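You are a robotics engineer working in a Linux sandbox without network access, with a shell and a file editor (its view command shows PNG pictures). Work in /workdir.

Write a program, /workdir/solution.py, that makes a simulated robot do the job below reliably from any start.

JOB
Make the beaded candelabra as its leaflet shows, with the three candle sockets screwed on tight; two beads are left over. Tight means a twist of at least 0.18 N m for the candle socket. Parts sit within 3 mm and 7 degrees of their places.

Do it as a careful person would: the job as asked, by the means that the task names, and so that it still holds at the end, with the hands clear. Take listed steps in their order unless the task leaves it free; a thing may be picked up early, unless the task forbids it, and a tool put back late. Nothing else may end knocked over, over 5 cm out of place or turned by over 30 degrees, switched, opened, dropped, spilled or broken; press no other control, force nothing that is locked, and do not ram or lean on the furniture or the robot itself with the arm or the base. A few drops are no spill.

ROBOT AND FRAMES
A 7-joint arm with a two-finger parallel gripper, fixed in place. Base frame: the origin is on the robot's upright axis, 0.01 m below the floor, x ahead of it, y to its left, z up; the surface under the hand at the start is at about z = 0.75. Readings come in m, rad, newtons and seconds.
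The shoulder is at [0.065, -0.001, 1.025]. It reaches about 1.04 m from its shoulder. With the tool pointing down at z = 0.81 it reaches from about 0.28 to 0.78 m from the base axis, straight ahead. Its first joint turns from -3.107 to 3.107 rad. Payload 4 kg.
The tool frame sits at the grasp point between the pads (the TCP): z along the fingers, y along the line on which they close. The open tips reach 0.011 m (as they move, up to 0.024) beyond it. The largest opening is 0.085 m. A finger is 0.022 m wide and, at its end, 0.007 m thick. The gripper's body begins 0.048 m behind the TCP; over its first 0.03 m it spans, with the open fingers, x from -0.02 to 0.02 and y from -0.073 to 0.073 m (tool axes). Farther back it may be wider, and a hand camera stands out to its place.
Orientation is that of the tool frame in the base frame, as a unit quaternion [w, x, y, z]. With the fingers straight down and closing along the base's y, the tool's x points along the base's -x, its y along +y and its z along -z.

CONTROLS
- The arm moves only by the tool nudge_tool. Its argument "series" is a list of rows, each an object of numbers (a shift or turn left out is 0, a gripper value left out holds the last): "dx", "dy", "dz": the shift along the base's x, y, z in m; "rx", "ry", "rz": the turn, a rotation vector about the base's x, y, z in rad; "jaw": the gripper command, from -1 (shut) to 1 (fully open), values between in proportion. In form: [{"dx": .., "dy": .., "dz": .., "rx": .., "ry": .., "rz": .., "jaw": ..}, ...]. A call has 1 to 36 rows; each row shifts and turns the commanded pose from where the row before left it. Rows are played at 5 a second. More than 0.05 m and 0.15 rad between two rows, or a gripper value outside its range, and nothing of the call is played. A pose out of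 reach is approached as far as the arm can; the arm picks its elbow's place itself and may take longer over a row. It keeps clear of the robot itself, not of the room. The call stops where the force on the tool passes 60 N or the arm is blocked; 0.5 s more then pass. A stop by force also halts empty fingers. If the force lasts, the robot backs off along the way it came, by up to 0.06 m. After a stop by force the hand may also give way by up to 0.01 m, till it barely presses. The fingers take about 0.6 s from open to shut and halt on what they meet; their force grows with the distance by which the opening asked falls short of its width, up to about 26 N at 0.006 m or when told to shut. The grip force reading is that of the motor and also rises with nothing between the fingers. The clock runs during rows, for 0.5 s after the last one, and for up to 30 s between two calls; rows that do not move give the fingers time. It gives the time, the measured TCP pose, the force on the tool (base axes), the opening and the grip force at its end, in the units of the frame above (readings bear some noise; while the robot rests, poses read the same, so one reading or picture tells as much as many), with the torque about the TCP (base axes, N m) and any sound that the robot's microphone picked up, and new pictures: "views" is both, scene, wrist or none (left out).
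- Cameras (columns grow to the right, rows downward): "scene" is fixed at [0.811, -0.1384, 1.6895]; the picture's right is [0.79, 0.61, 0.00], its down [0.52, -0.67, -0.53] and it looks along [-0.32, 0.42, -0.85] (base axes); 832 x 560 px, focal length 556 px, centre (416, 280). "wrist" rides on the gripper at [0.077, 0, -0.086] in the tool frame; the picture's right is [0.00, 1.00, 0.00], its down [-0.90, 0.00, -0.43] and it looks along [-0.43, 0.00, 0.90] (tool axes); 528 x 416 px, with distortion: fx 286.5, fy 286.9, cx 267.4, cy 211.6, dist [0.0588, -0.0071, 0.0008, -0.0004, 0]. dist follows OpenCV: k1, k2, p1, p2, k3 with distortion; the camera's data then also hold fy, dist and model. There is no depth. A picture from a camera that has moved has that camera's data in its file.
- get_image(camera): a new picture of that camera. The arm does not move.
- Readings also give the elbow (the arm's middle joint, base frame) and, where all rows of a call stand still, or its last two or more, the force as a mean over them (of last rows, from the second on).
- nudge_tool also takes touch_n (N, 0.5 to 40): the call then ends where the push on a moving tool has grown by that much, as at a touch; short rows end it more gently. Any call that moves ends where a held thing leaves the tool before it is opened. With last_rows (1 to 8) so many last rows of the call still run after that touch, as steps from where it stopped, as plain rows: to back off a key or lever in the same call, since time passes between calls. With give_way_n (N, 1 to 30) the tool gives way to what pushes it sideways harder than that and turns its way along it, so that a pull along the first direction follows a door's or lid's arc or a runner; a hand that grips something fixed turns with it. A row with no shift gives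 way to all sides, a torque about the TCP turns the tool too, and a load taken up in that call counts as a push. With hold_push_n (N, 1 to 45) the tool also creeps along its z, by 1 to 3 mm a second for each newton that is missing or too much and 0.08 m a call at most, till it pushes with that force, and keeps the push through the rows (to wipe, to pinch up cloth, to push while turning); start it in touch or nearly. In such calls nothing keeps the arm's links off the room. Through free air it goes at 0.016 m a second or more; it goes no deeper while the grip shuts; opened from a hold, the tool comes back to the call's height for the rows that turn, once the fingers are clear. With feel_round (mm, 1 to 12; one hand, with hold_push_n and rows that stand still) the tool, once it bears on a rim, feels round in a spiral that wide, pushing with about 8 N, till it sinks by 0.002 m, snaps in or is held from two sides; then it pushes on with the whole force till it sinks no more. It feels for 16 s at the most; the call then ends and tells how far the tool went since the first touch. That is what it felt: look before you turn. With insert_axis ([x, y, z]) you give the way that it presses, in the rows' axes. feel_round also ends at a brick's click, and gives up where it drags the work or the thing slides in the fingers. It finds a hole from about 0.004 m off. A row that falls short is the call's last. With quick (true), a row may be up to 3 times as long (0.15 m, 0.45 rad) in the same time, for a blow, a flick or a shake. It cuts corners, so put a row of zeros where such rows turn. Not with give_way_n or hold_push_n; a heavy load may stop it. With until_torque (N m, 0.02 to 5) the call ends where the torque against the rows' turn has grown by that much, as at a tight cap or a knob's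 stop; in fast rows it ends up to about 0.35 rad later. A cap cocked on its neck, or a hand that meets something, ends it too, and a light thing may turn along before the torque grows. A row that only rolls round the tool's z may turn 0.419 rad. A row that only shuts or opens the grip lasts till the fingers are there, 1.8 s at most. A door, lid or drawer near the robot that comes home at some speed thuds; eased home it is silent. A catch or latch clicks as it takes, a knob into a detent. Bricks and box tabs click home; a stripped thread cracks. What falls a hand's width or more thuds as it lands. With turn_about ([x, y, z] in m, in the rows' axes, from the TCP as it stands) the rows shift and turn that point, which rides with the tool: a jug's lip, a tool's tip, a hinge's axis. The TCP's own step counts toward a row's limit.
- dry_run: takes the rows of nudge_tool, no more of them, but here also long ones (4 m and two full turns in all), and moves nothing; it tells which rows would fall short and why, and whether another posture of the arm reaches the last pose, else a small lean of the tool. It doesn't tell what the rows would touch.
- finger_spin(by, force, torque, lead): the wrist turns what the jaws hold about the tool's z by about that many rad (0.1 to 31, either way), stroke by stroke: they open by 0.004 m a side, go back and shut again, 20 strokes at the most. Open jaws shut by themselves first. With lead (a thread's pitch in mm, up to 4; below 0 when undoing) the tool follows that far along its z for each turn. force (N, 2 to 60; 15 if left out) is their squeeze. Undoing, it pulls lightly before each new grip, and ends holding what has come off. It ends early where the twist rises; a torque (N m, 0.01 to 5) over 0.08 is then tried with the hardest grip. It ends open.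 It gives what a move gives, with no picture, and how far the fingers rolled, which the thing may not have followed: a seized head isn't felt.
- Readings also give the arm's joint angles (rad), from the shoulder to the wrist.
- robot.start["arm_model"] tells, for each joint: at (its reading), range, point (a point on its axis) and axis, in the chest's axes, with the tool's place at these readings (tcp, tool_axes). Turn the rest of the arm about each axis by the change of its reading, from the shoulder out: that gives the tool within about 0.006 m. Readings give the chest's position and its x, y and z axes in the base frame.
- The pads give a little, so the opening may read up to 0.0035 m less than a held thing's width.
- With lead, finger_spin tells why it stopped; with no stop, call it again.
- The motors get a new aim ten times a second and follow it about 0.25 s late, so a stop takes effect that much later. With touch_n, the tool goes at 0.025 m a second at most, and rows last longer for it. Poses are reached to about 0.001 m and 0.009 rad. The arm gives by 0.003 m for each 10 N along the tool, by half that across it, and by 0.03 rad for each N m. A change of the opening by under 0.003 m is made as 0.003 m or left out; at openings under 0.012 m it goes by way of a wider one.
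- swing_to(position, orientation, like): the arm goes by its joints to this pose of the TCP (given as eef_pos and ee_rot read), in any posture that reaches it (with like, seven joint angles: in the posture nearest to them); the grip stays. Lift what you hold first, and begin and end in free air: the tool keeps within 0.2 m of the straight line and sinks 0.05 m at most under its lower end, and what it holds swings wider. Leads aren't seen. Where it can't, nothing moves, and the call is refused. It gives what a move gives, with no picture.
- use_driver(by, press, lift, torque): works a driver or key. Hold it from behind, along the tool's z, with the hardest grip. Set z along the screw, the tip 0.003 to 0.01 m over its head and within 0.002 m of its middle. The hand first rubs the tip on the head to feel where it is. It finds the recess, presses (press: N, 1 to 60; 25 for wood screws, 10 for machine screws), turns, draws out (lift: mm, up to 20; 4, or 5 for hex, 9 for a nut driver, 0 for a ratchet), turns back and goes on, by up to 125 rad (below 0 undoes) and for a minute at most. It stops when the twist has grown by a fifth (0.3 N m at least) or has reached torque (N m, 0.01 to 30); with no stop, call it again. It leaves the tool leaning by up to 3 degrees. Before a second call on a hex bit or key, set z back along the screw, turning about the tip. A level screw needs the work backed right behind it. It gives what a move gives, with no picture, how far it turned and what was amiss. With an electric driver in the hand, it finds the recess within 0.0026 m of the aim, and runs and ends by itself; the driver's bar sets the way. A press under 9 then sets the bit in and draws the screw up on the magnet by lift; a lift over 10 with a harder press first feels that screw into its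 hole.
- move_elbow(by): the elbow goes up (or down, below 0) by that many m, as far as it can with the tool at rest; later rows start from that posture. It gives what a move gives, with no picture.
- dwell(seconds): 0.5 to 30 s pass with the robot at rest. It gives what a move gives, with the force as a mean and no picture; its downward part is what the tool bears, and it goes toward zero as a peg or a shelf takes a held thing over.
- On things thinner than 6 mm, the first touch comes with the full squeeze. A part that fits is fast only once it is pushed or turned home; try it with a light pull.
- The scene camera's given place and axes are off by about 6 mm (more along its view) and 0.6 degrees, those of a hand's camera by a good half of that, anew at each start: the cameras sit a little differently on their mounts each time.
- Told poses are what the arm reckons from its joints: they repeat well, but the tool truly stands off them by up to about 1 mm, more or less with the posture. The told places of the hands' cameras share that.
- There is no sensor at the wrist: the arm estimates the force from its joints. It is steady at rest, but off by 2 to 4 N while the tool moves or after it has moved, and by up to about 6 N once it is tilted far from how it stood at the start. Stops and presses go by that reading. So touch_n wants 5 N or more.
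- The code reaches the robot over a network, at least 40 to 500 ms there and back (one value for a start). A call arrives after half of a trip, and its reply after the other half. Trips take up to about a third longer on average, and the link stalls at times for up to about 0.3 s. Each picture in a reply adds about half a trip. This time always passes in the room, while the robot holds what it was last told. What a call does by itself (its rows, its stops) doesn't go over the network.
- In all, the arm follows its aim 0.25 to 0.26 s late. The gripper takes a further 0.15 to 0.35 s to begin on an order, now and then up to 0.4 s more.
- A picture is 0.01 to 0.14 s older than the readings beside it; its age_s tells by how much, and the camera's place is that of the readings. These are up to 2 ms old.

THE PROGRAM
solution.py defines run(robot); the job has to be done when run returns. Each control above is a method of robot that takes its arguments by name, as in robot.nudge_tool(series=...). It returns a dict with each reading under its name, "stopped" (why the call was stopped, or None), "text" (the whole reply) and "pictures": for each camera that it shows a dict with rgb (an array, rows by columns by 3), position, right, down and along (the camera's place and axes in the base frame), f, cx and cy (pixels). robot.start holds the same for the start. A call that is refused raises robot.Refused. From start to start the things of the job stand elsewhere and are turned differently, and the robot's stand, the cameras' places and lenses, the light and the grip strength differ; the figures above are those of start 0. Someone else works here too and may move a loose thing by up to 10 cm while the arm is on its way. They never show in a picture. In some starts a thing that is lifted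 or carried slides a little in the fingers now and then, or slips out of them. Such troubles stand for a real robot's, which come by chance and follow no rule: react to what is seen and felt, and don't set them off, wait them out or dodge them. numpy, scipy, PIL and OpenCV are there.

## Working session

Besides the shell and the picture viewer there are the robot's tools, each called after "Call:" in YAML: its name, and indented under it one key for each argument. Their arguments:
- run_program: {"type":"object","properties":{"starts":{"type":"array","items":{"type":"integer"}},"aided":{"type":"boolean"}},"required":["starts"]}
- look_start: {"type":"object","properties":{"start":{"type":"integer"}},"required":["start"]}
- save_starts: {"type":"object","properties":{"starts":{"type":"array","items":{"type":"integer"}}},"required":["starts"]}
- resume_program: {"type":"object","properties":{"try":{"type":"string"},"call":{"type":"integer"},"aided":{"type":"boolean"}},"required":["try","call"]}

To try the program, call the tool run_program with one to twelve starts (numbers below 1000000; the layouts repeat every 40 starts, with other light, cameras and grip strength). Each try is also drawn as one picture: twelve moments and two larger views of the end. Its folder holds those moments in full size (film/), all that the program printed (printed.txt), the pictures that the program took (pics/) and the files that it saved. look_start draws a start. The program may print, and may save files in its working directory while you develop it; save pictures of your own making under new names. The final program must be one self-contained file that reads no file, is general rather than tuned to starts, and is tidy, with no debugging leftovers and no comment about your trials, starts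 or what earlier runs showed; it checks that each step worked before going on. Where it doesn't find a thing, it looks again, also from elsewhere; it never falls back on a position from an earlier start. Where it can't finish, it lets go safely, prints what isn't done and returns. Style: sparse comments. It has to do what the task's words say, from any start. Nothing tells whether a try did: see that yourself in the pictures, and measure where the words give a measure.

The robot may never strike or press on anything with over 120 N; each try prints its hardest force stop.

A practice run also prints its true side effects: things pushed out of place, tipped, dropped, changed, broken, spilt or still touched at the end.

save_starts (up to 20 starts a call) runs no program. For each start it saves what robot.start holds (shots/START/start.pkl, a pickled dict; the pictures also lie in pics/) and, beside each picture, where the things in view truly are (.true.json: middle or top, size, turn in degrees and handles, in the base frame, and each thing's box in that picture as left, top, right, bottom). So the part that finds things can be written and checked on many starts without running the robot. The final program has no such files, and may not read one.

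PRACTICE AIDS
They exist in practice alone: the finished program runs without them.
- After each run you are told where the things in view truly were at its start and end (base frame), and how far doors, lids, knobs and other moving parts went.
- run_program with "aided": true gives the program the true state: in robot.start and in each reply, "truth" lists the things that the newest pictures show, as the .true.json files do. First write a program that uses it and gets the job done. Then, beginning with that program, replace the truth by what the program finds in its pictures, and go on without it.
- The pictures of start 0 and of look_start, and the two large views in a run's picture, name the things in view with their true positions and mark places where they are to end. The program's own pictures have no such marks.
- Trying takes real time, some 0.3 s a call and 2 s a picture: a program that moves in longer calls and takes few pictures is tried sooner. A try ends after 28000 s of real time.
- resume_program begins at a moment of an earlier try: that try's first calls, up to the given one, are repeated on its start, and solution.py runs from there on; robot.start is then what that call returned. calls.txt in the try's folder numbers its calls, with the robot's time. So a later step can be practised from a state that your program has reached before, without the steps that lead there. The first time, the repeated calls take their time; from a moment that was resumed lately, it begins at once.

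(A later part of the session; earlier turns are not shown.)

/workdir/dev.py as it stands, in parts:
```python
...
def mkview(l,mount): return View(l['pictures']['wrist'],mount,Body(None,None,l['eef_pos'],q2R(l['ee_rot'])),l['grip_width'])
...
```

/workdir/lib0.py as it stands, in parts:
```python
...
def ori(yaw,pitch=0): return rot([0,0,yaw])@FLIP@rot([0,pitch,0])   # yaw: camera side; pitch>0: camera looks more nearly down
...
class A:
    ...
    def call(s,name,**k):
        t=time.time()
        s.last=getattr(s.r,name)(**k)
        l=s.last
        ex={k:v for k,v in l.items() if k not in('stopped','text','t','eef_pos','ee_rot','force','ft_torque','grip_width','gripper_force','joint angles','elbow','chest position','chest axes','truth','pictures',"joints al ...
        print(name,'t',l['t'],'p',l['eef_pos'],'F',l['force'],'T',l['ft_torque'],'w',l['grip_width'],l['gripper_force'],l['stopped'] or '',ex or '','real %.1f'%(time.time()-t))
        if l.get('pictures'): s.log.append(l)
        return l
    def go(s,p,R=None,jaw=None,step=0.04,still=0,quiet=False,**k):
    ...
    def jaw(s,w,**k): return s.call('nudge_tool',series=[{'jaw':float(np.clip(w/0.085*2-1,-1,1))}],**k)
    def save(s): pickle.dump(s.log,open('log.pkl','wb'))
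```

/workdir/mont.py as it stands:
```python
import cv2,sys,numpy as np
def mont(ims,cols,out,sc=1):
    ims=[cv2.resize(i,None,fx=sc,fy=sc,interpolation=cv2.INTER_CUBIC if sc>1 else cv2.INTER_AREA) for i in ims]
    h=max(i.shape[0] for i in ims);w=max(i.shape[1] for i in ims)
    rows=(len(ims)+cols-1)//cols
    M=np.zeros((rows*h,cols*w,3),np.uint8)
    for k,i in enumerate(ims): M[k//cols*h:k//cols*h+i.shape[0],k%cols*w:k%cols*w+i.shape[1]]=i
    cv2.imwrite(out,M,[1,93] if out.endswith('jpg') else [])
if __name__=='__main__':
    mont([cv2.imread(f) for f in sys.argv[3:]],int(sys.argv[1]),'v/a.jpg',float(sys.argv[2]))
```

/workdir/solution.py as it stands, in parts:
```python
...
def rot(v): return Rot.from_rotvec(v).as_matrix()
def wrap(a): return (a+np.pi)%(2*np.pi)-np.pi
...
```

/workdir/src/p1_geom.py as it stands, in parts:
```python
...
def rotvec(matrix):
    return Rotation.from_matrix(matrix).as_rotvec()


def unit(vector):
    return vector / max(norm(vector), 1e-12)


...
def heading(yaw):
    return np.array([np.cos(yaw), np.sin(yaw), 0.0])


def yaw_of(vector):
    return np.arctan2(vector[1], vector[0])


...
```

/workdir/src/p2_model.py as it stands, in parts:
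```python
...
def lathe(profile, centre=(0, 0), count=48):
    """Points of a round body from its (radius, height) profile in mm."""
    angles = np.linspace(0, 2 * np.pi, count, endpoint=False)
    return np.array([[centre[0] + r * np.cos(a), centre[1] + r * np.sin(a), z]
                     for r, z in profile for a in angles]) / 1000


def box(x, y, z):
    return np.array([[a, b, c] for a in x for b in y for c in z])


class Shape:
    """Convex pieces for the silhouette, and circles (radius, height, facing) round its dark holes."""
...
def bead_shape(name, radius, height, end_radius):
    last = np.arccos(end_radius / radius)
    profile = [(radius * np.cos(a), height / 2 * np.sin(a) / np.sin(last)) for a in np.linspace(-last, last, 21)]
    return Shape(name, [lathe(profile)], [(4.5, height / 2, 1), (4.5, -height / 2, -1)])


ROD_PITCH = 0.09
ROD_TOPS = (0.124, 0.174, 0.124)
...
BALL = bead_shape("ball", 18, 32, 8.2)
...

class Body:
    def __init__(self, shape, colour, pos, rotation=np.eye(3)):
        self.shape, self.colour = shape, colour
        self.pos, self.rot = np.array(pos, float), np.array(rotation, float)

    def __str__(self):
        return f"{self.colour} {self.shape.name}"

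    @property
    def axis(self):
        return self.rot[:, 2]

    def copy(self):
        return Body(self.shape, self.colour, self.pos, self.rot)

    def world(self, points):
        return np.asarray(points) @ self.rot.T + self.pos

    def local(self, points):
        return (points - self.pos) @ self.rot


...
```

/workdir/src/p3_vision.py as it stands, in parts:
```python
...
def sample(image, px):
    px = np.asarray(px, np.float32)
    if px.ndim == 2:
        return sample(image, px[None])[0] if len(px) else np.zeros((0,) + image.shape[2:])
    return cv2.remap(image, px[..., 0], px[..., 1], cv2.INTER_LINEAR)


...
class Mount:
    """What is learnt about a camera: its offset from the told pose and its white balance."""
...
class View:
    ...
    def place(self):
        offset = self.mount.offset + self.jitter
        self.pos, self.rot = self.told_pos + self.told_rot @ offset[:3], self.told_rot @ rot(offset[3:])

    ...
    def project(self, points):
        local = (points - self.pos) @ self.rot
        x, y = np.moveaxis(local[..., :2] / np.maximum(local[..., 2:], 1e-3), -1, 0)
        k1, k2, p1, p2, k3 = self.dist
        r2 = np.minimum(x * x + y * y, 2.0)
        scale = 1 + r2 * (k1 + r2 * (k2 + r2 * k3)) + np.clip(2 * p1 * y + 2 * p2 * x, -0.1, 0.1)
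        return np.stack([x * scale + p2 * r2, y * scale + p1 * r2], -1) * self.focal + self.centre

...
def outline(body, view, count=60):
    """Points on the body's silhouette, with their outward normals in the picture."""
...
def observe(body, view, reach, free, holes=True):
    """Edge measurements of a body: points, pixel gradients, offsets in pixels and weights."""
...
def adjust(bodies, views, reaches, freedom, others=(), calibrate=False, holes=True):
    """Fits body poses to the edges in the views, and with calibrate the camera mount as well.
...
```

View /workdir/v/a.jpg

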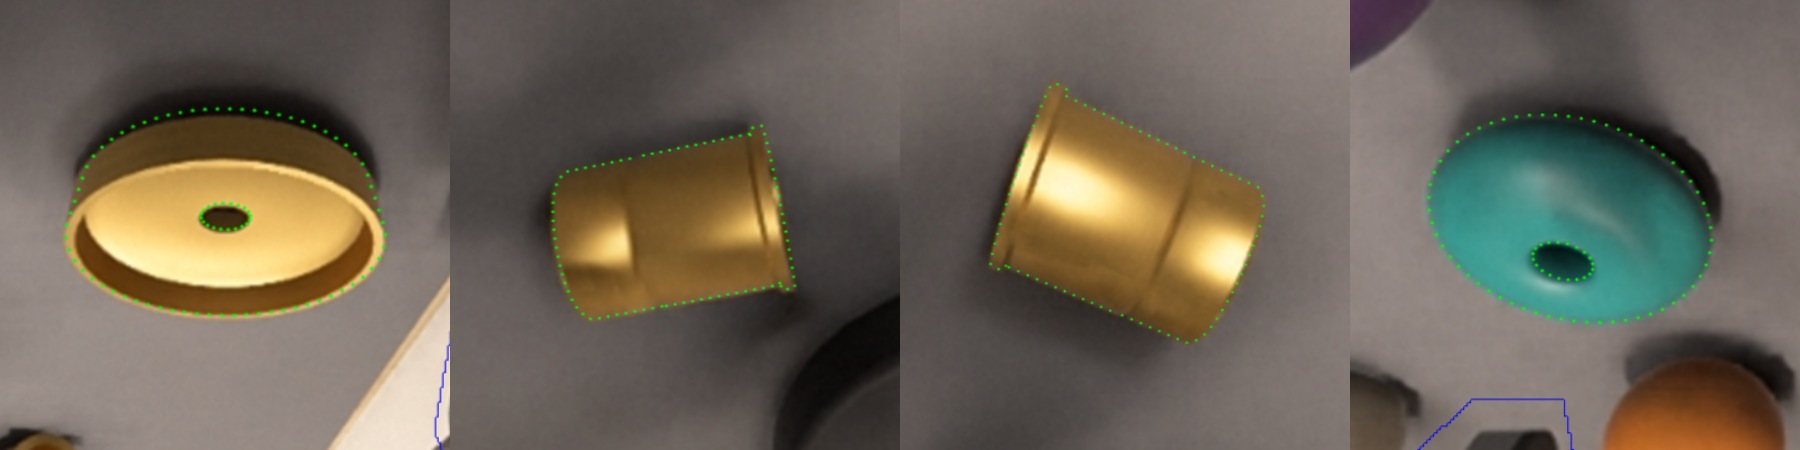

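```bash
cd /workdir; python3 - <<'E'
s=open('src/p2_model.py').read()
a=s.index('ROD_PITCH = '); b=s.index('class Body')
s=s[:a]+'''BALL = bead_shape("ball", 17.9, 31, 9)
BARREL = bead_shape("barrel", 13.95, 38, 10)
SAUCER = bead_shape("saucer", 21.9, 17, 11.8)
PAN = Shape("drip pan", [lathe([(10, -6), (25.8, -3.9), (27.25, 6)])], [(4.45, -1.2, 1), (4.45, -6, -1)])
SOCKET = Shape("socket", [lathe([(12.4, -18.5), (13.4, -17.5), (13.4, 16.5)]), lathe([(14.3, 16.5), (14.3, 18.5)])],
               [(4, -18.5, -1)])
ROD_PITCH, ROD_TOPS, PLATE = 0.085, (0.125, 0.174, 0.125), 0.02
BASE = Shape("base", [np.vstack([lathe([(41.7, 0), (41.7, PLATE * 1000)], (x, 0)) for x in (-85, 85)])]
             + [lathe([(3.85, PLATE * 1000), (3.85, top * 1000 - 1.5), (2.7, top * 1000)], (85 * (i - 1), 0))
                for i, top in enumerate(ROD_TOPS)])
MAT_HALF, MAT_THICKNESS = np.array([0.366, 0.161]), 0.01
MAT = Shape("mat", [box((-1, 1), (-1, 1), (0,)) * np.r_[MAT_HALF, 0]])


'''+s[b:]
open('src/p2_model.py','w').write(s)
E
cat > t6.py <<'E'
from dev import *
from scipy.optimize import least_squares
L=pickle.load(open('runs/004_start1/log.pkl','rb'))
m=Mount(); m.offset,m.gain,J,BB=pickle.load(open('cal2.pkl','rb'))
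V=[mkview(l,m) for l in L]
SH={s.name:s for s in(BALL,BARREL,SAUCER,PAN,SOCKET,BASE)}
B=[Body(SH[n],c,p,R) for n,c,p,R in BB if n!='socket']
B.append(Body(MAT,'dark',[0.3914,0.3452,0.7566],B[-1].rot))
adjust(B,V,[3,2,2,2],[.003]*3+[1e-4,1e-4,.01],calibrate=True)
print(m.offset*1000)
for b in B: print(b,b.pos,round(b.pos[2]+b.shape.points[:,2].min(),4))
rows=[];y=[];W=[]
nb=len(B)*6
for j,v in enumerate(V):
    v.jitter=np.zeros(6); v.place()
    for i,b in enumerate(B):
        pts,nr=outline(b,v); px=v.project(pts); ok=sample(v.free,px)>.99
        if ok.sum()<5: continue
        pts,nr,px=pts[ok],nr[ok],px[ok]
        p,g,o,w=observe(b,v,3,v.free,False)
        A=np.zeros((len(p),nb+6+5+6*len(V)))
        A[:,6*i:6*i+6]=np.hstack([g,np.cross(p-b.pos,g)])
        eye=-np.hstack([g@v.rot,np.cross(p-v.pos,g)@v.rot])
        A[:,nb:nb+6]=eye; A[:,nb+11+6*j:nb+17+6*j]=-np.hstack([g,np.cross(p-v.tool.pos,g)])
        d=px-v.centre; r2=(d**2).sum(1)/286**2
        A[:,nb+6:nb+11]=np.c_[d*nr/286,nr,(d*nr).sum(1)*r2]
        rows.append(A);y.append(o);W.append(w)
A=np.vstack(rows);y=np.concatenate(y);W=np.concatenate(W)
for intr,jit in ((1e-7,1e-7),(1,1e-7),(1e-7,1),(1,1)):
    sig=np.r_[np.tile([.003]*3+[1e-5,1e-5,.01],len(B)),[.004]*6,np.array([3,3,3,3,.02])*intr,np.tile([5e-4]*3+[1e-3]*3,len(V))*jit]
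    x=np.zeros(len(sig))
    for s in (2,1,.5,.5,.5):
        t=W/(1+((y-A@x)/s)**2)**2/.5**2
        x=np.linalg.solve((A.T*t)@A+np.diag(sig**-2.),(A.T*t)@y)
    print(intr,jit,np.median(abs(y-A@x)[W>.5]),(m.offset+x[nb:nb+6])*1000,x[nb+6:nb+11])
    print('  z',np.array([b.pos[2]+b.shape.points[:,2].min()+x[6*i+2] for i,b in enumerate(B)]))
print((x[nb+11:].reshape(-1,12)*1000).round(2))
E
python3 t6.py
```

```text
[ 4.0814 -2.3819  0.5071  3.4665 -2.9723 -3.7609]
teal saucer [0.173  0.601  0.7655] 0.757
pink ball [0.3379 0.5548 0.7729] 0.7574
cream barrel [0.0665 0.4982 0.7759] 0.7569
gold drip pan [0.5636 0.2676 0.7625] 0.7565
purple barrel [0.138  0.5179 0.7757] 0.7567
cream saucer [0.1221 0.4357 0.7654] 0.7569
teal ball [0.282  0.6041 0.7726] 0.7571
pink saucer [0.2216 0.533  0.7655] 0.757
cream ball [0.2708 0.4874 0.7727] 0.7572
gold drip pan [0.5814 0.0595 0.7614] 0.7554
teal saucer [0.1855 0.4779 0.7651] 0.7566
pink ball [0.2257 0.657  0.7729] 0.7574
cream barrel [0.179  0.3865 0.7756] 0.7566
gold drip pan [0.4435 0.147  0.7623] 0.7563
dark base [0.4229 0.3777 0.757 ] 0.757
dark mat [0.3921 0.3449 0.7562] 0.7562
1e-07 1e-07 0.2919025883785767 [ 4.1555 -2.3042  0.6192  3.6427 -3.1989 -3.6856] [ 0. -0.  0.  0.  0.]
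  z [0.7568 0.7576 0.7569 0.7562 0.7568 0.757  0.7574 0.7572 0.7574 0.7545 0.7568 0.7575 0.7566 0.7561 0.757  0.756 ]
1 1e-07 0.28543906843313915 [ 4.2206 -2.1504  0.1716  2.9697 -3.0164 -3.7087] [0.404  0.262  0.1313 0.3505 0.0005]
  z [0.7569 0.7576 0.757  0.7563 0.7569 0.757  0.7574 0.7572 0.7574 0.7544 0.7569 0.7575 0.7567 0.7561 0.757  0.756 ]
1e-07 1 0.1872460020510037 [ 4.0867 -2.4978  0.5698  3.3506 -2.9396 -3.8228] [-0.  0.  0.  0.  0.]
  z [0.7565 0.7571 0.7565 0.7563 0.7564 0.7566 0.7566 0.7567 0.757  0.7558 0.7563 0.757  0.7564 0.7562 0.7568 0.7562]
1 1 0.1861779146985856 [ 4.1928 -2.2616  0.4702  3.214  -2.8155 -3.8586] [-0.0965 -0.1295  0.1545  0.2214  0.0004]
  z [0.7567 0.7572 0.7567 0.7564 0.7565 0.7568 0.7567 0.7568 0.7572 0.7559 0.7564 0.7571 0.7565 0.7563 0.757  0.7563]
[[-0.09 -0.33  0.48 -0.03 -0.03 -0.77  0.4  -0.33 -0.06 -0.61  0.33 -0.18]
 [ 0.38 -0.12 -0.3  -1.21  0.24  0.27  0.34  0.14 -0.16  0.18 -0.54  0.72]
 [ 0.13  0.05 -0.29 -1.23 -0.98  0.14  0.08 -0.3  -0.03 -0.38 -0.12 -0.26]
 [ 0.14 -0.29 -0.16 -0.43  0.28  0.21  0.11 -0.24  0.36 -1.34 -0.91 -0.27]
 [ 0.02  0.13  0.21 -0.37 -0.18  0.33  0.12 -0.05 -0.51 -1.86 -0.52  0.08]
 [-0.   -0.12 -0.43 -1.78 -0.67 -0.35 -0.04  0.05 -0.1  -1.37 -0.82 -0.17]
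 [-0.06 -0.11 -0.01 -0.92 -0.78  0.06 -0.25 -0.09  0.02 -0.79 -1.22 -0.18]
 [-0.14 -0.19  0.26 -0.76 -1.08  0.05  0.12  0.02  0.13 -1.36 -0.5   0.2 ]
 [ 0.15 -0.08  0.09 -0.99 -0.26 -0.13 -0.32 -0.11  0.54 -0.84 -0.34 -0.06]
 [-0.24  0.3   0.46 -1.05 -0.44 -0.22 -0.23  0.11  0.2  -0.48 -0.52 -0.84]
 [-0.53  0.24  0.15 -1.02 -0.06 -0.47 -0.24  0.24  0.09 -1.11 -1.46  0.27]
 [-0.34  0.55  0.07 -1.62 -0.64  0.26 -0.07 -0.39 -0.01  0.04 -0.1  -0.02]
 [ 0.19  0.14 -0.28 -0.85 -0.39 -0.08  0.01  0.37 -0.43 -1.07 -0.19  0.15]
 [ 0.04  0.5  -0.24 -1.15 -2.2  -0.21 -0.01  0.2  -0.26 -1.99 -2.03  0.09]
 [ 0.27 -0.06  0.08  0.47 -0.18  0.42  0.04 -0.22  0.17 -1.38  0.27 -0.43]]
```

```bash
cd /workdir; cat lib0.py > solution.py; cat >> solution.py <<'E'
def R2q(R): q=Rot.from_matrix(R).as_quat(); return [float(q[3]),*map(float,q[:3])]
def run(robot):
    a=A(robot)
    b=np.array([0.4229,0.3777,0.7567]); y=-0.748; u=np.array([np.cos(y),np.sin(y),0]); yv=y+np.pi/2
    c=np.array([0.138,0.5179,0.7757]); R=ori(yv+0.6)
    a.call('swing_to',position=list(map(float,c+0.2*UP)),orientation=R2q(R),like=[1.4,0.5,0,1.5,0,1.1,0]); print(a.last['joint angles'],a.last['ee_rot'],R2q(R))
    for i in range(4): a.go(c+0.2*UP,R)
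    for r in ([{'dx':0}],[{'dx':0}]*3,[{'dx':0.0003}],[{'dx':0.0003}],[{'dx':0.0003}],[{'dx':-0.0003}],[{'dx':-0.0003}],[{'dx':-0.0003}],[{'dz':-0.002}]*5,[{'dz':-0.002}]*5,[{'dz':0.002}]*5):
        a.call('nudge_tool',series=r); print('    ',r[0],a.last['ee_rot'])
    a.go(c+0.06*UP,R,jaw=0.1,still=1,views='wrist')
    a.go(c+0.013*UP,R,step=0.015,still=1,views='wrist')
    a.jaw(0,views='wrist')
    a.go(c+0.22*UP,R)
    R=ori(yv+0.8); top=b+0.174*UP; h=top+(0.019+0.013)*UP
    a.go(h+0.02*UP,R,still=1,views='wrist')
    for off in (0.003,0.002,0.0013,0.0007,0):
        print('OFF',off)
        p=h+off*u
        a.go(p+0.005*UP,R,step=0.01); a.go(p+0.003*UP,R,still=1,views='wrist')
        a.go(p-0.012*UP,R,step=0.0015,touch_n=6,views='wrist')
        a.go(p+0.01*UP,R,step=0.005)
    a.go(h+0.003*UP,R)
    a.go(h-0.1*UP,R,step=0.003,touch_n=6,views='both')
    a.jaw(0.04,views='wrist')
    print(a.last['text'])
    a.go(h+0.03*UP,R,step=0.02,views='both')
    a.save()
E
```

```text
(no output)
```

Call:
run_program:
  starts: [1]
  aided: true

```text
start 1: the program ran to its end; ended at 69 s after 45 calls; force stops 0; side effects: none; picture: runs/005_start1/film.png
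truly, at the start (base frame, m): teal saucer bead middle [0.173, 0.601, 0.765], turned -43.0 degrees; pink ball bead middle [0.338, 0.554, 0.773], turned -43.0 degrees; cream barrel bead middle [0.067, 0.498, 0.776], turned -92.0 degrees; drip pan middle [0.564, 0.267, 0.763], turned 162.0 degrees; purple barrel bead middle [0.138, 0.517, 0.776], turned -95.0 degrees; cream saucer bead middle [0.122, 0.435, 0.765], turned -43.0 degrees; teal ball bead middle [0.282, 0.604, 0.773], turned -43.0 degrees; pink saucer bead middle [0.222, 0.533, 0.765], turned -159.0 degrees; cream ball bead middle [0.271, 0.487, 0.773], turned 157.0 degrees; drip pan middle [0.581, 0.06, 0.763], turned 89.0 degrees; teal saucer bead middle [0.186, 0.477, 0.765], turned 140.0 degrees; pink ball bead middle [0.226, 0.656, 0.773], turned -43.0 degrees; cream barrel bead middle [0.179, 0.386, 0.776], turned -43.0 degrees; drip pan middle [0.444, 0.147, 0.763], turned 59.0 degrees; candle socket middle [0.448, 0.243, 0.77], turned -59.0 degrees; candle socket middle [0.382, 0.235, 0.77], turned 85.0 degrees
truly, at the end (base frame, m): teal saucer bead middle [0.173, 0.601, 0.765], turned -43.0 degrees; pink ball bead middle [0.338, 0.554, 0.773], turned -43.0 degrees; cream barrel bead middle [0.067, 0.498, 0.776], turned -92.0 degrees; drip pan middle [0.564, 0.267, 0.763], turned 162.0 degrees; purple barrel bead middle [0.423, 0.378, 0.798], turned -88.0 degrees; cream saucer bead middle [0.122, 0.435, 0.765], turned -43.0 degrees; teal ball bead middle [0.282, 0.604, 0.773], turned -43.0 degrees; pink saucer bead middle [0.222, 0.533, 0.765], turned -159.0 degrees; cream ball bead middle [0.271, 0.487, 0.773], turned 157.0 degrees; drip pan middle [0.581, 0.06, 0.763], turned 89.0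 degrees; teal saucer bead middle [0.186, 0.477, 0.765], turned 140.0 degrees; pink ball bead middle [0.226, 0.656, 0.773], turned -43.0 degrees; cream barrel bead middle [0.179, 0.386, 0.776], turned -43.0 degrees; drip pan middle [0.444, 0.147, 0.763], turned 59.0 degrees; candle socket middle [0.451, 0.245, 0.77], turned 27.0 degrees; candle socket middle [0.385, 0.235, 0.77], turned -1.0 degrees
 w 0.0264 31.1   real 5.2
   err [ 0.19 -0.92  0.6 ] [0.0028 0.0001 0.0046] [0.873, 0.56, 0.126, 1.332, -0.072, 1.253, 0.883]
OFF 0
nudge_tool t 52.1 p [0.4226, 0.3778, 0.9666] F [1.4, -2.3, 0.7] T [0.51, 0.09, 0.29] w 0.0264 31.9   real 1.0
   err [-0.3  0.1 -1.1] [-0.0071  0.0012 -0.0039] [0.88, 0.572, 0.127, 1.332, -0.068, 1.248, 0.867]
nudge_tool t 53.1 p [0.4236, 0.3772, 0.9668] F [1.1, -2.3, 0.7] T [0.42, -0.02, 0.16] w 0.0264 31.9   real 1.5
   err [ 0.7 -0.5  1.1] [0.0028 0.0001 0.0046] [0.873, 0.567, 0.124, 1.34, -0.072, 1.237, 0.881]
nudge_tool t 56.0 p [0.4225, 0.3779, 0.9501] F [2.3, 0.1, -0.1] T [0.14, -0.16, 0.24] w 0.0264 32.1   real 5.5
   err [-0.4  0.2 -0.6] [ 0.0028  0.0001 -0.0039] [0.874, 0.581, 0.122, 1.374, -0.073, 1.19, 0.871]
nudge_tool t 57.7 p [0.4226, 0.378, 0.9721] F [1.4, -3.2, -0.2] T [0.46, 0.17, 0.1] w 0.0264 32.0   real 4.3
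   err [-0.3  0.3 -0.6] [0.0014 0.0015 0.0046] [0.871, 0.564, 0.117, 1.328, -0.068, 1.255, 0.876]
nudge_tool t 58.5 p [0.4235, 0.377, 0.9656] F [1.5, -2.7, 0.4] T [0.32, 0.21, 0.07] w 0.0264 31.8   real 1.1
   err [ 0.6 -0.7 -0.1] [-0.0001  0.0028 -0.0067] [0.869, 0.569, 0.119, 1.34, -0.07, 1.237, 0.871]
nudge_tool t 65.5 p [0.423, 0.3781, 0.8828] F [0.7, -1.7, 0.8] T [0.47, 0.08, 0.25] w 0.0264 32.0 stopped in row 32: the force on the tool changed by as much as was asked; the commanded pose now lies on the row's line, as far along as the tool got {'stopped in row 32': "the force on the tool changed by as much as was asked; the commanded pose now lies on the row's line, as far along as the tool got"} real 29.5
   err [ 0.1  0.4 20.1] [-0.0057  0.0027  0.0032] [0.878, 0.66, 0.124, 1.466, -0.086, 1.026, 0.892]
nudge_tool t 66.8 p [0.4229, 0.3767, 0.8826] F [0.5, -3.0, 0.1] T [0.42, 0.21, 0.2] w 0.0399 0.0  {'mean force': [0.82, -2.02, 0.08]} real 5.3
t: 66.8
eef_pos: [0.4229, 0.3767, 0.8826]
ee_rot: [0.001, 0.687, 0.726, -0.002]
force: [0.5, -3.0, 0.1]
mean force: [0.82, -2.02, 0.08]
ft_torque: [0.42, 0.21, 0.2]
grip_width: 0.0399
gripper_force: 0.0
joint angles: [0.876, 0.658, 0.124, 1.47, -0.086, 1.026, 0.892]
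elbow: [0.2289, 0.1951, 1.3569]
joints allow a turn about the tool's z of: [4.712, -2.967]
chest position: [-0.0001, 0.0, 1.0249]
chest axes: [[1.0, 0.0, 0.0], [0.0, 1.0, 0.0], [0.0, 0.0, 1.0]]
nudge_tool t 68.7 p [0.423, 0.3782, 0.9935] F [0.9, -0.8, -0.9] T [0.24, 0.22, 0.32] w 0.0399 0.2   real 2.9
   err [0.1 0.5 0.8] [-0.0015  0.0014 -0.0039] [0.871, 0.55, 0.117, 1.281, -0.061, 1.314, 0.862]
```

```bash
cd /workdir; sed 's/nudge_tool //; s/ real.*//' runs/005_start1/printed.txt | sed -E 's/(err \[[^]]*\] \[[^]]*\]).*/\1/' | cut -c1-260
```

```text
swing_to t 5.4 p [0.1381, 0.5181, 0.9755] F [1.3, -2.7, -0.9] T [0.26, 0.03, 0.1] w 0.0851 0.0  
[1.525, 0.564, 0.183, 1.319, -0.101, 1.271, 0.087] [0.002, 0.756, 0.655, -0.001] [0.0, 0.7574497649217152, 0.6528934473710382, 0.0]
t 6.2 p [0.138, 0.518, 0.9758] F [1.6, -2.3, -0.9] T [0.24, 0.04, 0.1] w 0.0851 0.0  
   err [0.  0.1 0.1] [ 0.0069 -0.0019 -0.0049]
t 7.0 p [0.1381, 0.5179, 0.9755] F [1.9, -2.2, -0.5] T [0.28, 0.08, 0.18] w 0.0851 0.0  
   err [ 0.1  0.  -0.2] [-0.0043 -0.0011 -0.0049]
t 7.8 p [0.1381, 0.518, 0.9756] F [1.9, -2.3, -0.2] T [0.35, 0.12, 0.27] w 0.0851 0.0  
   err [ 0.1  0.1 -0.1] [-0.0037  0.0074  0.0064]
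t 8.6 p [0.1381, 0.518, 0.9758] F [1.6, -2.4, -0.4] T [0.35, 0.11, 0.27] w 0.0851 0.0  
   err [0.1 0.1 0.1] [ 0.0069 -0.0019 -0.0049]
t 9.4 p [0.1381, 0.5179, 0.9756] F [1.6, -2.4, -0.4] T [0.34, 0.11, 0.27] w 0.0851 0.0  {'mean force': [1.62, -2.4, -0.35]}
     {'dx': 0} [-0.001, 0.759, 0.651, 0.003]
t 10.8 p [0.138, 0.5179, 0.9757] F [1.7, -2.4, -0.3] T [0.36, 0.12, 0.28] w 0.0851 0.0  {'mean force': [1.63, -2.4, -0.35]}
     {'dx': 0} [-0.001, 0.759, 0.651, 0.003]
t 11.6 p [0.138, 0.5179, 0.9757] F [1.7, -2.3, -0.3] T [0.35, 0.11, 0.28] w 0.0851 0.0  
     {'dx': 0.0003} [-0.001, 0.759, 0.651, 0.003]
t 12.4 p [0.138, 0.5179, 0.9756] F [1.7, -2.4, -0.3] T [0.36, 0.12, 0.26] w 0.0851 0.1  
     {'dx': 0.0003} [-0.001, 0.759, 0.651, 0.003]
t 13.2 p [0.138, 0.5179, 0.9756] F [1.7, -2.4, -0.3] T [0.35, 0.11, 0.27] w 0.0851 0.2  
     {'dx': 0.0003} [-0.001, 0.759, 0.651, 0.003]
t 14.0 p [0.138, 0.5179, 0.9756] F [1.7, -2.4, -0.4] T [0.35, 0.1, 0.27] w 0.0851 0.0  
     {'dx': -0.0003} [-0.001, 0.759, 0.651, 0.003]
t 14.8 p [0.138, 0.5179, 0.9757] F [1.6, -2.4, -0.3] T [0.34, 0.11, 0.27] w 0.0851 0.0  
     {'dx': -0.0003} [-0.001, 0.759, 0.651, 0.003]
t 15.7 p [0.1381, 0.5179, 0.9757] F [1.6, -2.4, -0.4] T [0.34, 0.11, 0.26] w 0.0851 0.0  
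     {'dx': -0.0003} [-0.001, 0.759, 0.651, 0.003]
t 17.3 p [0.138, 0.5177, 0.9662] F [1.2, -1.8, 1.4] T [0.42, -0.01, 0.18] w 0.0851 0.0  
     {'dz': -0.002} [-0.001, 0.759, 0.651, 0.003]
t 18.9 p [0.1372, 0.5172, 0.956] F [1.6, -2.4, 0.8] T [0.43, -0.02, 0.15] w 0.0851 0.0  
     {'dz': -0.002} [-0.001, 0.759, 0.651, 0.003]
t 20.5 p [0.1375, 0.5175, 0.9661] F [2.3, -1.1, -0.3] T [0.15, 0.33, 0.06] w 0.0851 0.2  
     {'dz': 0.002} [-0.001, 0.759, 0.651, 0.003]
t 22.1 p [0.1382, 0.5175, 0.8355] F [1.1, -1.6, 1.1] T [0.28, 0.08, 0.22] w 0.0472 0.0  
   err [ 0.2 -0.4 -0.2] [ 0.0013 -0.0015  0.0051]
t 23.8 p [0.1385, 0.5176, 0.7888] F [1.5, -1.0, -0.5] T [0.14, 0.16, 0.19] w 0.0472 0.0  
   err [ 0.5 -0.3  0.1] [-0.0015 -0.0013 -0.0049]
t 25.1 p [0.1374, 0.5177, 0.7889] F [0.6, -1.1, -0.9] T [0.23, 0.08, 0.11] w 0.0264 32.1  {'mean force': [0.82, -1.17, -1.02]}
t 27.1 p [0.1388, 0.5184, 0.9958] F [0.9, -2.7, -0.3] T [0.45, -0.09, 0.11] w 0.0264 31.9  
   err [0.8 0.5 0.1] [-0.0009  0.0072  0.0051]
t 29.7 p [0.423, 0.3769, 0.9834] F [-0.2, -2.4, -0.4] T [0.4, 0.02, 0.13] w 0.0264 31.7  
   err [ 0.1 -0.8  0.7] [ 0.0015 -0.0042 -0.0053]
OFF 0.003
t 30.8 p [0.4242, 0.3759, 0.967] F [-0.5, -2.0, 0.7] T [0.37, 0.03, 0.06] w 0.0264 31.8  
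   err [-0.9   0.24 -0.7 ] [ 0.0001 -0.0028  0.0046]
t 31.8 p [0.4254, 0.376, 0.9658] F [-1.1, -2.2, 0.3] T [0.47, -0.1, -0.05] w 0.0264 31.8  
   err [0.3  0.34 0.1 ] [-0.0001  0.0057  0.0046]
t 33.6 p [0.4255, 0.3759, 0.9634] F [-0.5, -2.8, 1.0] T [0.46, -0.03, -0.01] w 0.0264 31.7 stopped in row 6: the force on the tool changed by as much as was asked; the commanded pose now lies on the row's line, as far along as the tool got {'stopped in row 6':
   err [ 0.4   0.24 12.7 ] [-0.0001  0.0057  0.0046]
t 34.7 p [0.4255, 0.376, 0.9729] F [-0.4, -1.2, 0.1] T [0.23, 0.0, 0.02] w 0.0264 31.9  
   err [0.4  0.34 0.2 ] [ 0.0001 -0.0028 -0.0039]
OFF 0.002
t 35.5 p [0.4238, 0.3758, 0.9676] F [0.0, -1.9, 1.2] T [0.32, -0.06, 0.28] w 0.0264 31.5  
   err [-0.57 -0.54 -0.1 ] [-0.0014 -0.0015 -0.0039]
t 36.5 p [0.424, 0.3769, 0.9656] F [0.1, -2.0, 1.5] T [0.26, -0.13, 0.18] w 0.0264 31.9  
   err [-0.37  0.56 -0.1 ] [ 0.0001 -0.0028  0.0046]
t 38.5 p [0.4238, 0.3773, 0.9621] F [1.1, -2.6, 0.7] T [0.46, 0.08, 0.11] w 0.0264 31.9 stopped in row 7: the force on the tool changed by as much as was asked; the commanded pose now lies on the row's line, as far along as the tool got {'stopped in row 7': "t
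   err [-0.57  0.96 11.4 ] [0.0056 0.003  0.0004]
t 39.8 p [0.425, 0.376, 0.9731] F [1.1, -1.8, 0.0] T [0.3, 0.06, 0.24] w 0.0264 31.6  
   err [ 0.63 -0.34  0.4 ] [-0.007  -0.0044  0.0004]
OFF 0.0013
t 40.6 p [0.4243, 0.3768, 0.9674] F [0.7, -1.8, -0.3] T [0.25, 0.0, 0.1] w 0.0264 31.7  
   err [ 0.45 -0.02 -0.3 ] [0.0013 0.0043 0.0004]
t 41.6 p [0.4241, 0.3764, 0.9658] F [0.2, -2.0, -0.2] T [0.22, -0.09, 0.09] w 0.0264 31.3  
   err [ 0.25 -0.42  0.1 ] [0.0028 0.0029 0.0004]
t 43.6 p [0.424, 0.3772, 0.962] F [-0.2, -1.6, -0.4] T [0.31, -0.17, 0.07] w 0.0264 32.2 stopped in row 6: the force on the tool changed by as much as was asked; the commanded pose now lies on the row's line, as far along as the tool got {'stopped in row 6': "
   err [ 0.15  0.38 11.3 ] [ 0.0029 -0.0028  0.0017]
t 44.9 p [0.4238, 0.3757, 0.9729] F [-0.3, -1.7, -0.8] T [0.27, -0.12, 0.1] w 0.0264 31.0  
   err [-0.05 -1.12  0.2 ] [-0.0057 -0.0001 -0.0067]
OFF 0.0007
t 45.7 p [0.4235, 0.3771, 0.9677] F [-0.6, -1.9, 0.2] T [0.3, -0.13, 0.31] w 0.0264 31.9  
   err [ 0.09 -0.12 -0.  ] [ 0.0043 -0.0013  0.0017]
t 46.7 p [0.4233, 0.378, 0.9657] F [-0.5, -2.7, 0.5] T [0.45, -0.06, 0.22] w 0.0264 31.8  
   err [-0.11  0.78 -0.  ] [-0.0057 -0.0001  0.0017]
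t 49.6 p [0.4229, 0.3775, 0.9503] F [0.5, 1.2, -0.3] T [0.16, 0.02, 0.21] w 0.0264 31.9  
   err [-0.51  0.28 -0.4 ] [ 0.0043 -0.0013 -0.0039]
t 51.3 p [0.4236, 0.3763, 0.9733] F [1.5, -1.9, 0.0] T [0.41, 0.1, 0.0] w 0.0264 31.1  
   err [ 0.19 -0.92  0.6 ] [0.0028 0.0001 0.0046]
OFF 0
t 52.1 p [0.4226, 0.3778, 0.9666] F [1.4, -2.3, 0.7] T [0.51, 0.09, 0.29] w 0.0264 31.9  
   err [-0.3  0.1 -1.1] [-0.0071  0.0012 -0.0039]
t 53.1 p [0.4236, 0.3772, 0.9668] F [1.1, -2.3, 0.7] T [0.42, -0.02, 0.16] w 0.0264 31.9  
   err [ 0.7 -0.5  1.1] [0.0028 0.0001 0.0046]
t 56.0 p [0.4225, 0.3779, 0.9501] F [2.3, 0.1, -0.1] T [0.14, -0.16, 0.24] w 0.0264 32.1  
   err [-0.4  0.2 -0.6] [ 0.0028  0.0001 -0.0039]
t 57.7 p [0.4226, 0.378, 0.9721] F [1.4, -3.2, -0.2] T [0.46, 0.17, 0.1] w 0.0264 32.0  
   err [-0.3  0.3 -0.6] [0.0014 0.0015 0.0046]
t 58.5 p [0.4235, 0.377, 0.9656] F [1.5, -2.7, 0.4] T [0.32, 0.21, 0.07] w 0.0264 31.8  
   err [ 0.6 -0.7 -0.1] [-0.0001  0.0028 -0.0067]
t 65.5 p [0.423, 0.3781, 0.8828] F [0.7, -1.7, 0.8] T [0.47, 0.08, 0.25] w 0.0264 32.0 stopped in row 32: the force on the tool changed by as much as was asked; the commanded pose now lies on the row's line, as far along as the tool got {'stopped in row 32': "
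   err [ 0.1  0.4 20.1] [-0.0057  0.0027  0.0032]
t 66.8 p [0.4229, 0.3767, 0.8826] F [0.5, -3.0, 0.1] T [0.42, 0.21, 0.2] w 0.0399 0.0  {'mean force': [0.82, -2.02, 0.08]}
t: 66.8
eef_pos: [0.4229, 0.3767, 0.8826]
ee_rot: [0.001, 0.687, 0.726, -0.002]
force: [0.5, -3.0, 0.1]
mean force: [0.82, -2.02, 0.08]
ft_torque: [0.42, 0.21, 0.2]
grip_width: 0.0399
gripper_force: 0.0
joint angles: [0.876, 0.658, 0.124, 1.47, -0.086, 1.026, 0.892]
elbow: [0.2289, 0.1951, 1.3569]
joints allow a turn about the tool's z of: [4.712, -2.967]
chest position: [-0.0001, 0.0, 1.0249]
chest axes: [[1.0, 0.0, 0.0], [0.0, 1.0, 0.0], [0.0, 0.0, 1.0]]
t 68.7 p [0.423, 0.3782, 0.9935] F [0.9, -0.8, -0.9] T [0.24, 0.22, 0.32] w 0.0399 0.2  
   err [0.1 0.5 0.8] [-0.0015  0.0014 -0.0039]
```

```bash
cd /workdir; cat > src/p4_arm.py <<'E'

# ---------------------------------------------------------------- the arm

FULL_OPEN = 0.085
STILL = {"dx": 0.0}


class Trouble(Exception):
    pass


def pose(pos, rotation):
    return Body(None, None, pos, rotation)


def downward(yaw, pitch=0.0):
    """Tool pointing down with its camera towards yaw; pitch swings the fingers to the camera's side."""
    return rot([0, 0, yaw]) @ np.diag([1.0, -1.0, -1.0]) @ rot([0, pitch, 0])


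def shifted(tool, shift):
    return pose(tool.pos + shift, tool.rot)


class Arm:
    def __init__(self, robot):
        self.robot, self.mount = robot, Mount()
        model = robot.start["arm_model"]
        joints = np.array(model["point"])
        self.shoulder = np.r_[joints[0, :2], joints[1, 2]] + robot.start["chest position"]
        self.upper, self.fore = norm(joints[3] - joints[1]), norm(joints[5] - joints[3])
        self.hand = norm(model["tcp"] - joints[5])
        self.take(robot.start)
        self.aim = self.tool.copy()

    def take(self, reply):
        self.reply, self.width = reply, reply["grip_width"]
        self.tool = pose(reply["eef_pos"], Rotation.from_quat(np.roll(reply["ee_rot"], -1)).as_matrix())
        self.force = np.array(reply.get("mean force", reply["force"]))
        return reply["stopped"]

    def bearing(self, tool):
        """The tool's lean, the wrist's direction from the shoulder, and the camera's yaw from that."""
        lean = arc(-UP, tool.axis)
        side = yaw_of(tool.pos - self.hand * tool.axis - self.shoulder)
        return lean, side, wrap(yaw_of(rot(-lean) @ tool.rot[:, 0]) - side)

    def posture(self, tool):
        """Elbow-up joint angles for a pose, or None where they aren't comfortably in range."""
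        wrist = tool.pos - self.hand * tool.axis - self.shoulder
        span, a, b = norm(wrist), self.upper, self.fore
        if not 0.28 < span < a + b - 0.012 or norm(wrist[:2]) < 0.19:
            return None
        out = heading(yaw_of(wrist))
        shoulder = np.arccos(wrist[2] / span) - np.arccos((a * a + span * span - b * b) / (2 * a * span))
        elbow = np.arccos((span * span - a * a - b * b) / (2 * a * b))
        forearm = np.sin(shoulder + elbow) * out + np.cos(shoulder + elbow) * UP
        level, hinge = np.cross(UP, out), unit(np.cross(forearm, tool.axis))
        twist = -np.arctan2(np.cross(level, hinge) @ forearm, level @ hinge)
        bend = np.arccos(np.clip(forearm @ tool.axis, -1, 1))
        roll = np.arctan2(hinge @ tool.rot[:, 0], -hinge @ tool.rot[:, 1])
        if not (0.2 < bend < 1.97 and abs(twist) < 2.0 and abs(roll) < 2.8 and abs(self.bearing(tool)[2]) < 2.85):
            return None
        return np.array([yaw_of(wrist), shoulder, 0.0, elbow, twist, bend, roll])

    def between(self, start, end, step):
        """Poses from start to end, turning the way that the last joint's range allows."""
        (lean0, side0, yaw0), (lean1, side1, yaw1) = self.bearing(start), self.bearing(end)
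        turn = side1 + yaw1 - side0 - yaw0
        count = int(np.ceil(max(norm(end.pos - start.pos) / step, (norm(lean1 - lean0) + abs(turn)) / 0.14, 1e-9)))
        return [pose(start.pos + s * (end.pos - start.pos),
                     rot(lean0 + s * (lean1 - lean0)) @ downward(side0 + yaw0 + s * turn))
                for s in np.arange(1, count + 1) / count]

    def follow(self, path, opening=None, **options):
        """Plays a list of poses; gives the reason if the robot stopped on the way."""
        while path:
            chunk, path = [self.aim] + path[:35], path[35:]
            rows = [dict(zip(("dx", "dy", "dz", "rx", "ry", "rz"),
                             np.r_[b.pos - a.pos, rotvec(b.rot @ a.rot.T)].round(7).tolist()))
                    for a, b in zip(chunk, chunk[1:])]
            if opening is not None:
                rows[0]["jaw"] = self.jaw_value(opening)
            now = {key: value for key, value in options.items() if key != "views" or not path}
            stopped = self.take(self.robot.nudge_tool(series=rows + [STILL] * ("views" in now), **now))
            self.aim = chunk[-1]
            if stopped and "on the row's line" in stopped:
                way = unit(chunk[-1].pos - chunk[0].pos)
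                self.aim = shifted(self.aim, way * ((self.tool.pos - self.aim.pos) @ way))
            elif stopped or self.astray():
                self.aim = self.tool.copy()
                stopped = stopped or "fell short"
            if stopped:
                return stopped
        return None

    def astray(self):
        return norm(self.tool.pos - self.aim.pos) > 0.008 or norm(rotvec(self.tool.rot @ self.aim.rot.T)) > 0.06

    def move(self, *targets, step=0.04, **options):
        path = [self.aim]
        for target in targets:
            path += self.between(path[-1], target, step)
        return self.follow(path[1:], **options)

    def swing(self, target):
        quaternion = np.roll(Rotation.from_matrix(target.rot).as_quat(), 1)
        stopped = self.take(self.robot.swing_to(position=target.pos.tolist(), orientation=quaternion.tolist(),
                                                like=self.posture(target).tolist()))
        self.aim = self.tool.copy()
        return stopped

    @staticmethod
    def jaw_value(opening):
        return float(np.clip(2 * opening / FULL_OPEN - 1, -1, 1))

    def grip(self, opening, **options):
        return self.take(self.robot.nudge_tool(series=[{"jaw": self.jaw_value(opening)}], **options))

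    def view(self):
        pictures = self.reply.get("pictures") or self.robot.get_image(camera="wrist")["pictures"]
        return View(pictures["wrist"], self.mount, self.tool, self.width)

E
cat > dbg0.py <<'E'

import time, pickle
np.set_printoptions(suppress=True, precision=4, linewidth=200)
class Spy:
    def __init__(s, robot):
        s.r = robot; s.start = robot.start; s.Refused = robot.Refused; s.log = [('start', {}, robot.start)]; s.n = 0; s.t0 = time.time()
    def __getattr__(s, name):
        def f(**k):
            t = time.time(); s.n += 1
            try: l = getattr(s.r, name)(**k)
            except s.Refused as e:
                s.log.append((name, k, str(e))); print(f'  #{s.n} {name} REFUSED {e}'); raise
            s.log.append((name, k, l))
            skip = ('stopped', 'text', 't', 'eef_pos', 'ee_rot', 'force', 'ft_torque', 'grip_width', 'gripper_force', 'joint angles', 'elbow', 'chest position', 'chest axes', 'truth', 'pictures', "joints allow a turn about the tool's z of", 'mean force', 'taken')
            ex = {a: b for a, b in l.items() if a not in skip and not a.startswith('stopped')}
            o = {a: b for a, b in k.items() if a not in ('series', 'position', 'orientation', 'like')}
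            print(f"  #{s.n} {name[:5]} {len(k.get('series', ()))} {o or ''} t={l.get('t')} p={l.get('eef_pos')} F={l.get('force')} w={l.get('grip_width')} {(l['stopped'] or '')[:s.cut]} {ex or ''} real={time.time() - t:.1f}")
            return l
        return f
    cut = 70
    def save(s):
        pickle.dump(s.log, open('log.pkl', 'wb')); print('real time', round(time.time() - s.t0)); print(' ' * 3000)
E
cat src/p[1-4]*.py dbg0.py > solution.py; cat >> solution.py <<'E'
def run(robot):
    robot=Spy(robot); a=Arm(robot)
    def E(): print('       err',np.round((a.tool.pos-a.aim.pos)*1000,2),np.round(rotvec(a.tool.rot@a.aim.rot.T)*1000,1),np.round(a.reply['joint angles'],2))
    def go(p,R,**k): r=a.move(pose(p,R),**k); E(); return r
    b=np.array([0.4229,0.3777,0.7567]); y=-0.748; u=heading(y); yv=y+np.pi/2
    c=np.array([0.138,0.5179,0.7757]); R=downward(yv+0.6)
    go(c+0.25*UP,R); print(a.posture(a.aim))
    go(c+0.2*UP,R)
    R=downward(yv+0.8); h=b+0.26*UP
    go(h,R)
    for i in range(2):
        go(h-0.012*UP,R,step=0.004);go(h-0.024*UP,R,step=0.004);go(h-0.036*UP,R,step=0.0015,touch_n=6);go(h,R,step=0.01)
    a.swing(pose(h,R)); print(a.tool.pos-h,rotvec(a.tool.rot@R.T),a.reply['joint angles'],a.posture(a.aim))
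    go(h-0.012*UP,R,step=0.004);go(h-0.024*UP,R,step=0.004);go(h-0.036*UP,R,step=0.0015,touch_n=6)
    a.take(robot.dwell(seconds=2));E()
    go(h,R,step=0.01);go(h-0.03*UP,R,step=0.01);a.take(robot.dwell(seconds=2));E()
    go(h-0.03*UP+0.02*u,R,step=0.01);go(h-0.03*UP,R,step=0.01);a.take(robot.dwell(seconds=2));E()
    R=downward(yv-1.5,0.7)
    go(h,R);print(a.posture(a.aim))
    a.swing(pose(h,R)); print(a.tool.pos-h,rotvec(a.tool.rot@R.T),a.reply['joint angles'],a.posture(a.aim))
    go(h-0.012*UP,R,step=0.004)
    robot.save()
E
```

```text
(no output)
```

Call:
run_program:
  starts: [1]
  aided: true

```text
start 1: the program ran to its end; ended at 49 s after 25 calls; force stops 0; side effects: none; picture: runs/006_start1/film.png
truly, at the start (base frame, m): teal saucer bead middle [0.173, 0.601, 0.765], turned -43.0 degrees; pink ball bead middle [0.338, 0.554, 0.773], turned -43.0 degrees; cream barrel bead middle [0.067, 0.498, 0.776], turned -92.0 degrees; drip pan middle [0.564, 0.267, 0.763], turned 162.0 degrees; purple barrel bead middle [0.138, 0.517, 0.776], turned -95.0 degrees; cream saucer bead middle [0.122, 0.435, 0.765], turned -43.0 degrees; teal ball bead middle [0.282, 0.604, 0.773], turned -43.0 degrees; pink saucer bead middle [0.222, 0.533, 0.765], turned -159.0 degrees; cream ball bead middle [0.271, 0.487, 0.773], turned 157.0 degrees; drip pan middle [0.581, 0.06, 0.763], turned 89.0 degrees; teal saucer bead middle [0.186, 0.477, 0.765], turned 140.0 degrees; pink ball bead middle [0.226, 0.656, 0.773], turned -43.0 degrees; cream barrel bead middle [0.179, 0.386, 0.776], turned -43.0 degrees; drip pan middle [0.444, 0.147, 0.763], turned 59.0 degrees; candle socket middle [0.448, 0.243, 0.77], turned -59.0 degrees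; candle socket middle [0.382, 0.235, 0.77], turned 85.0 degrees
truly, at the end (base frame, m): teal saucer bead middle [0.173, 0.601, 0.765], turned -43.0 degrees; pink ball bead middle [0.338, 0.554, 0.773], turned -43.0 degrees; cream barrel bead middle [0.067, 0.498, 0.776], turned -92.0 degrees; drip pan middle [0.564, 0.267, 0.763], turned 162.0 degrees; purple barrel bead middle [0.138, 0.517, 0.776], turned -95.0 degrees; cream saucer bead middle [0.122, 0.435, 0.765], turned -43.0 degrees; teal ball bead middle [0.282, 0.604, 0.773], turned -43.0 degrees; pink saucer bead middle [0.222, 0.533, 0.765], turned -159.0 degrees; cream ball bead middle [0.271, 0.487, 0.773], turned 157.0 degrees; drip pan middle [0.581, 0.06, 0.763], turned 89.0 degrees; teal saucer bead middle [0.186, 0.477, 0.765], turned 140.0 degrees; pink ball bead middle [0.226, 0.656, 0.773], turned -43.0 degrees; cream barrel bead middle [0.179, 0.386, 0.776], turned -43.0 degrees; drip pan middle [0.444, 0.147, 0.763], turned 59.0 degrees; candle socket middle [0.448, 0.243, 0.77], turned -59.0 degrees; candle socket middle [0.382, 0.235, 0.77], turned 85.0 degrees
```

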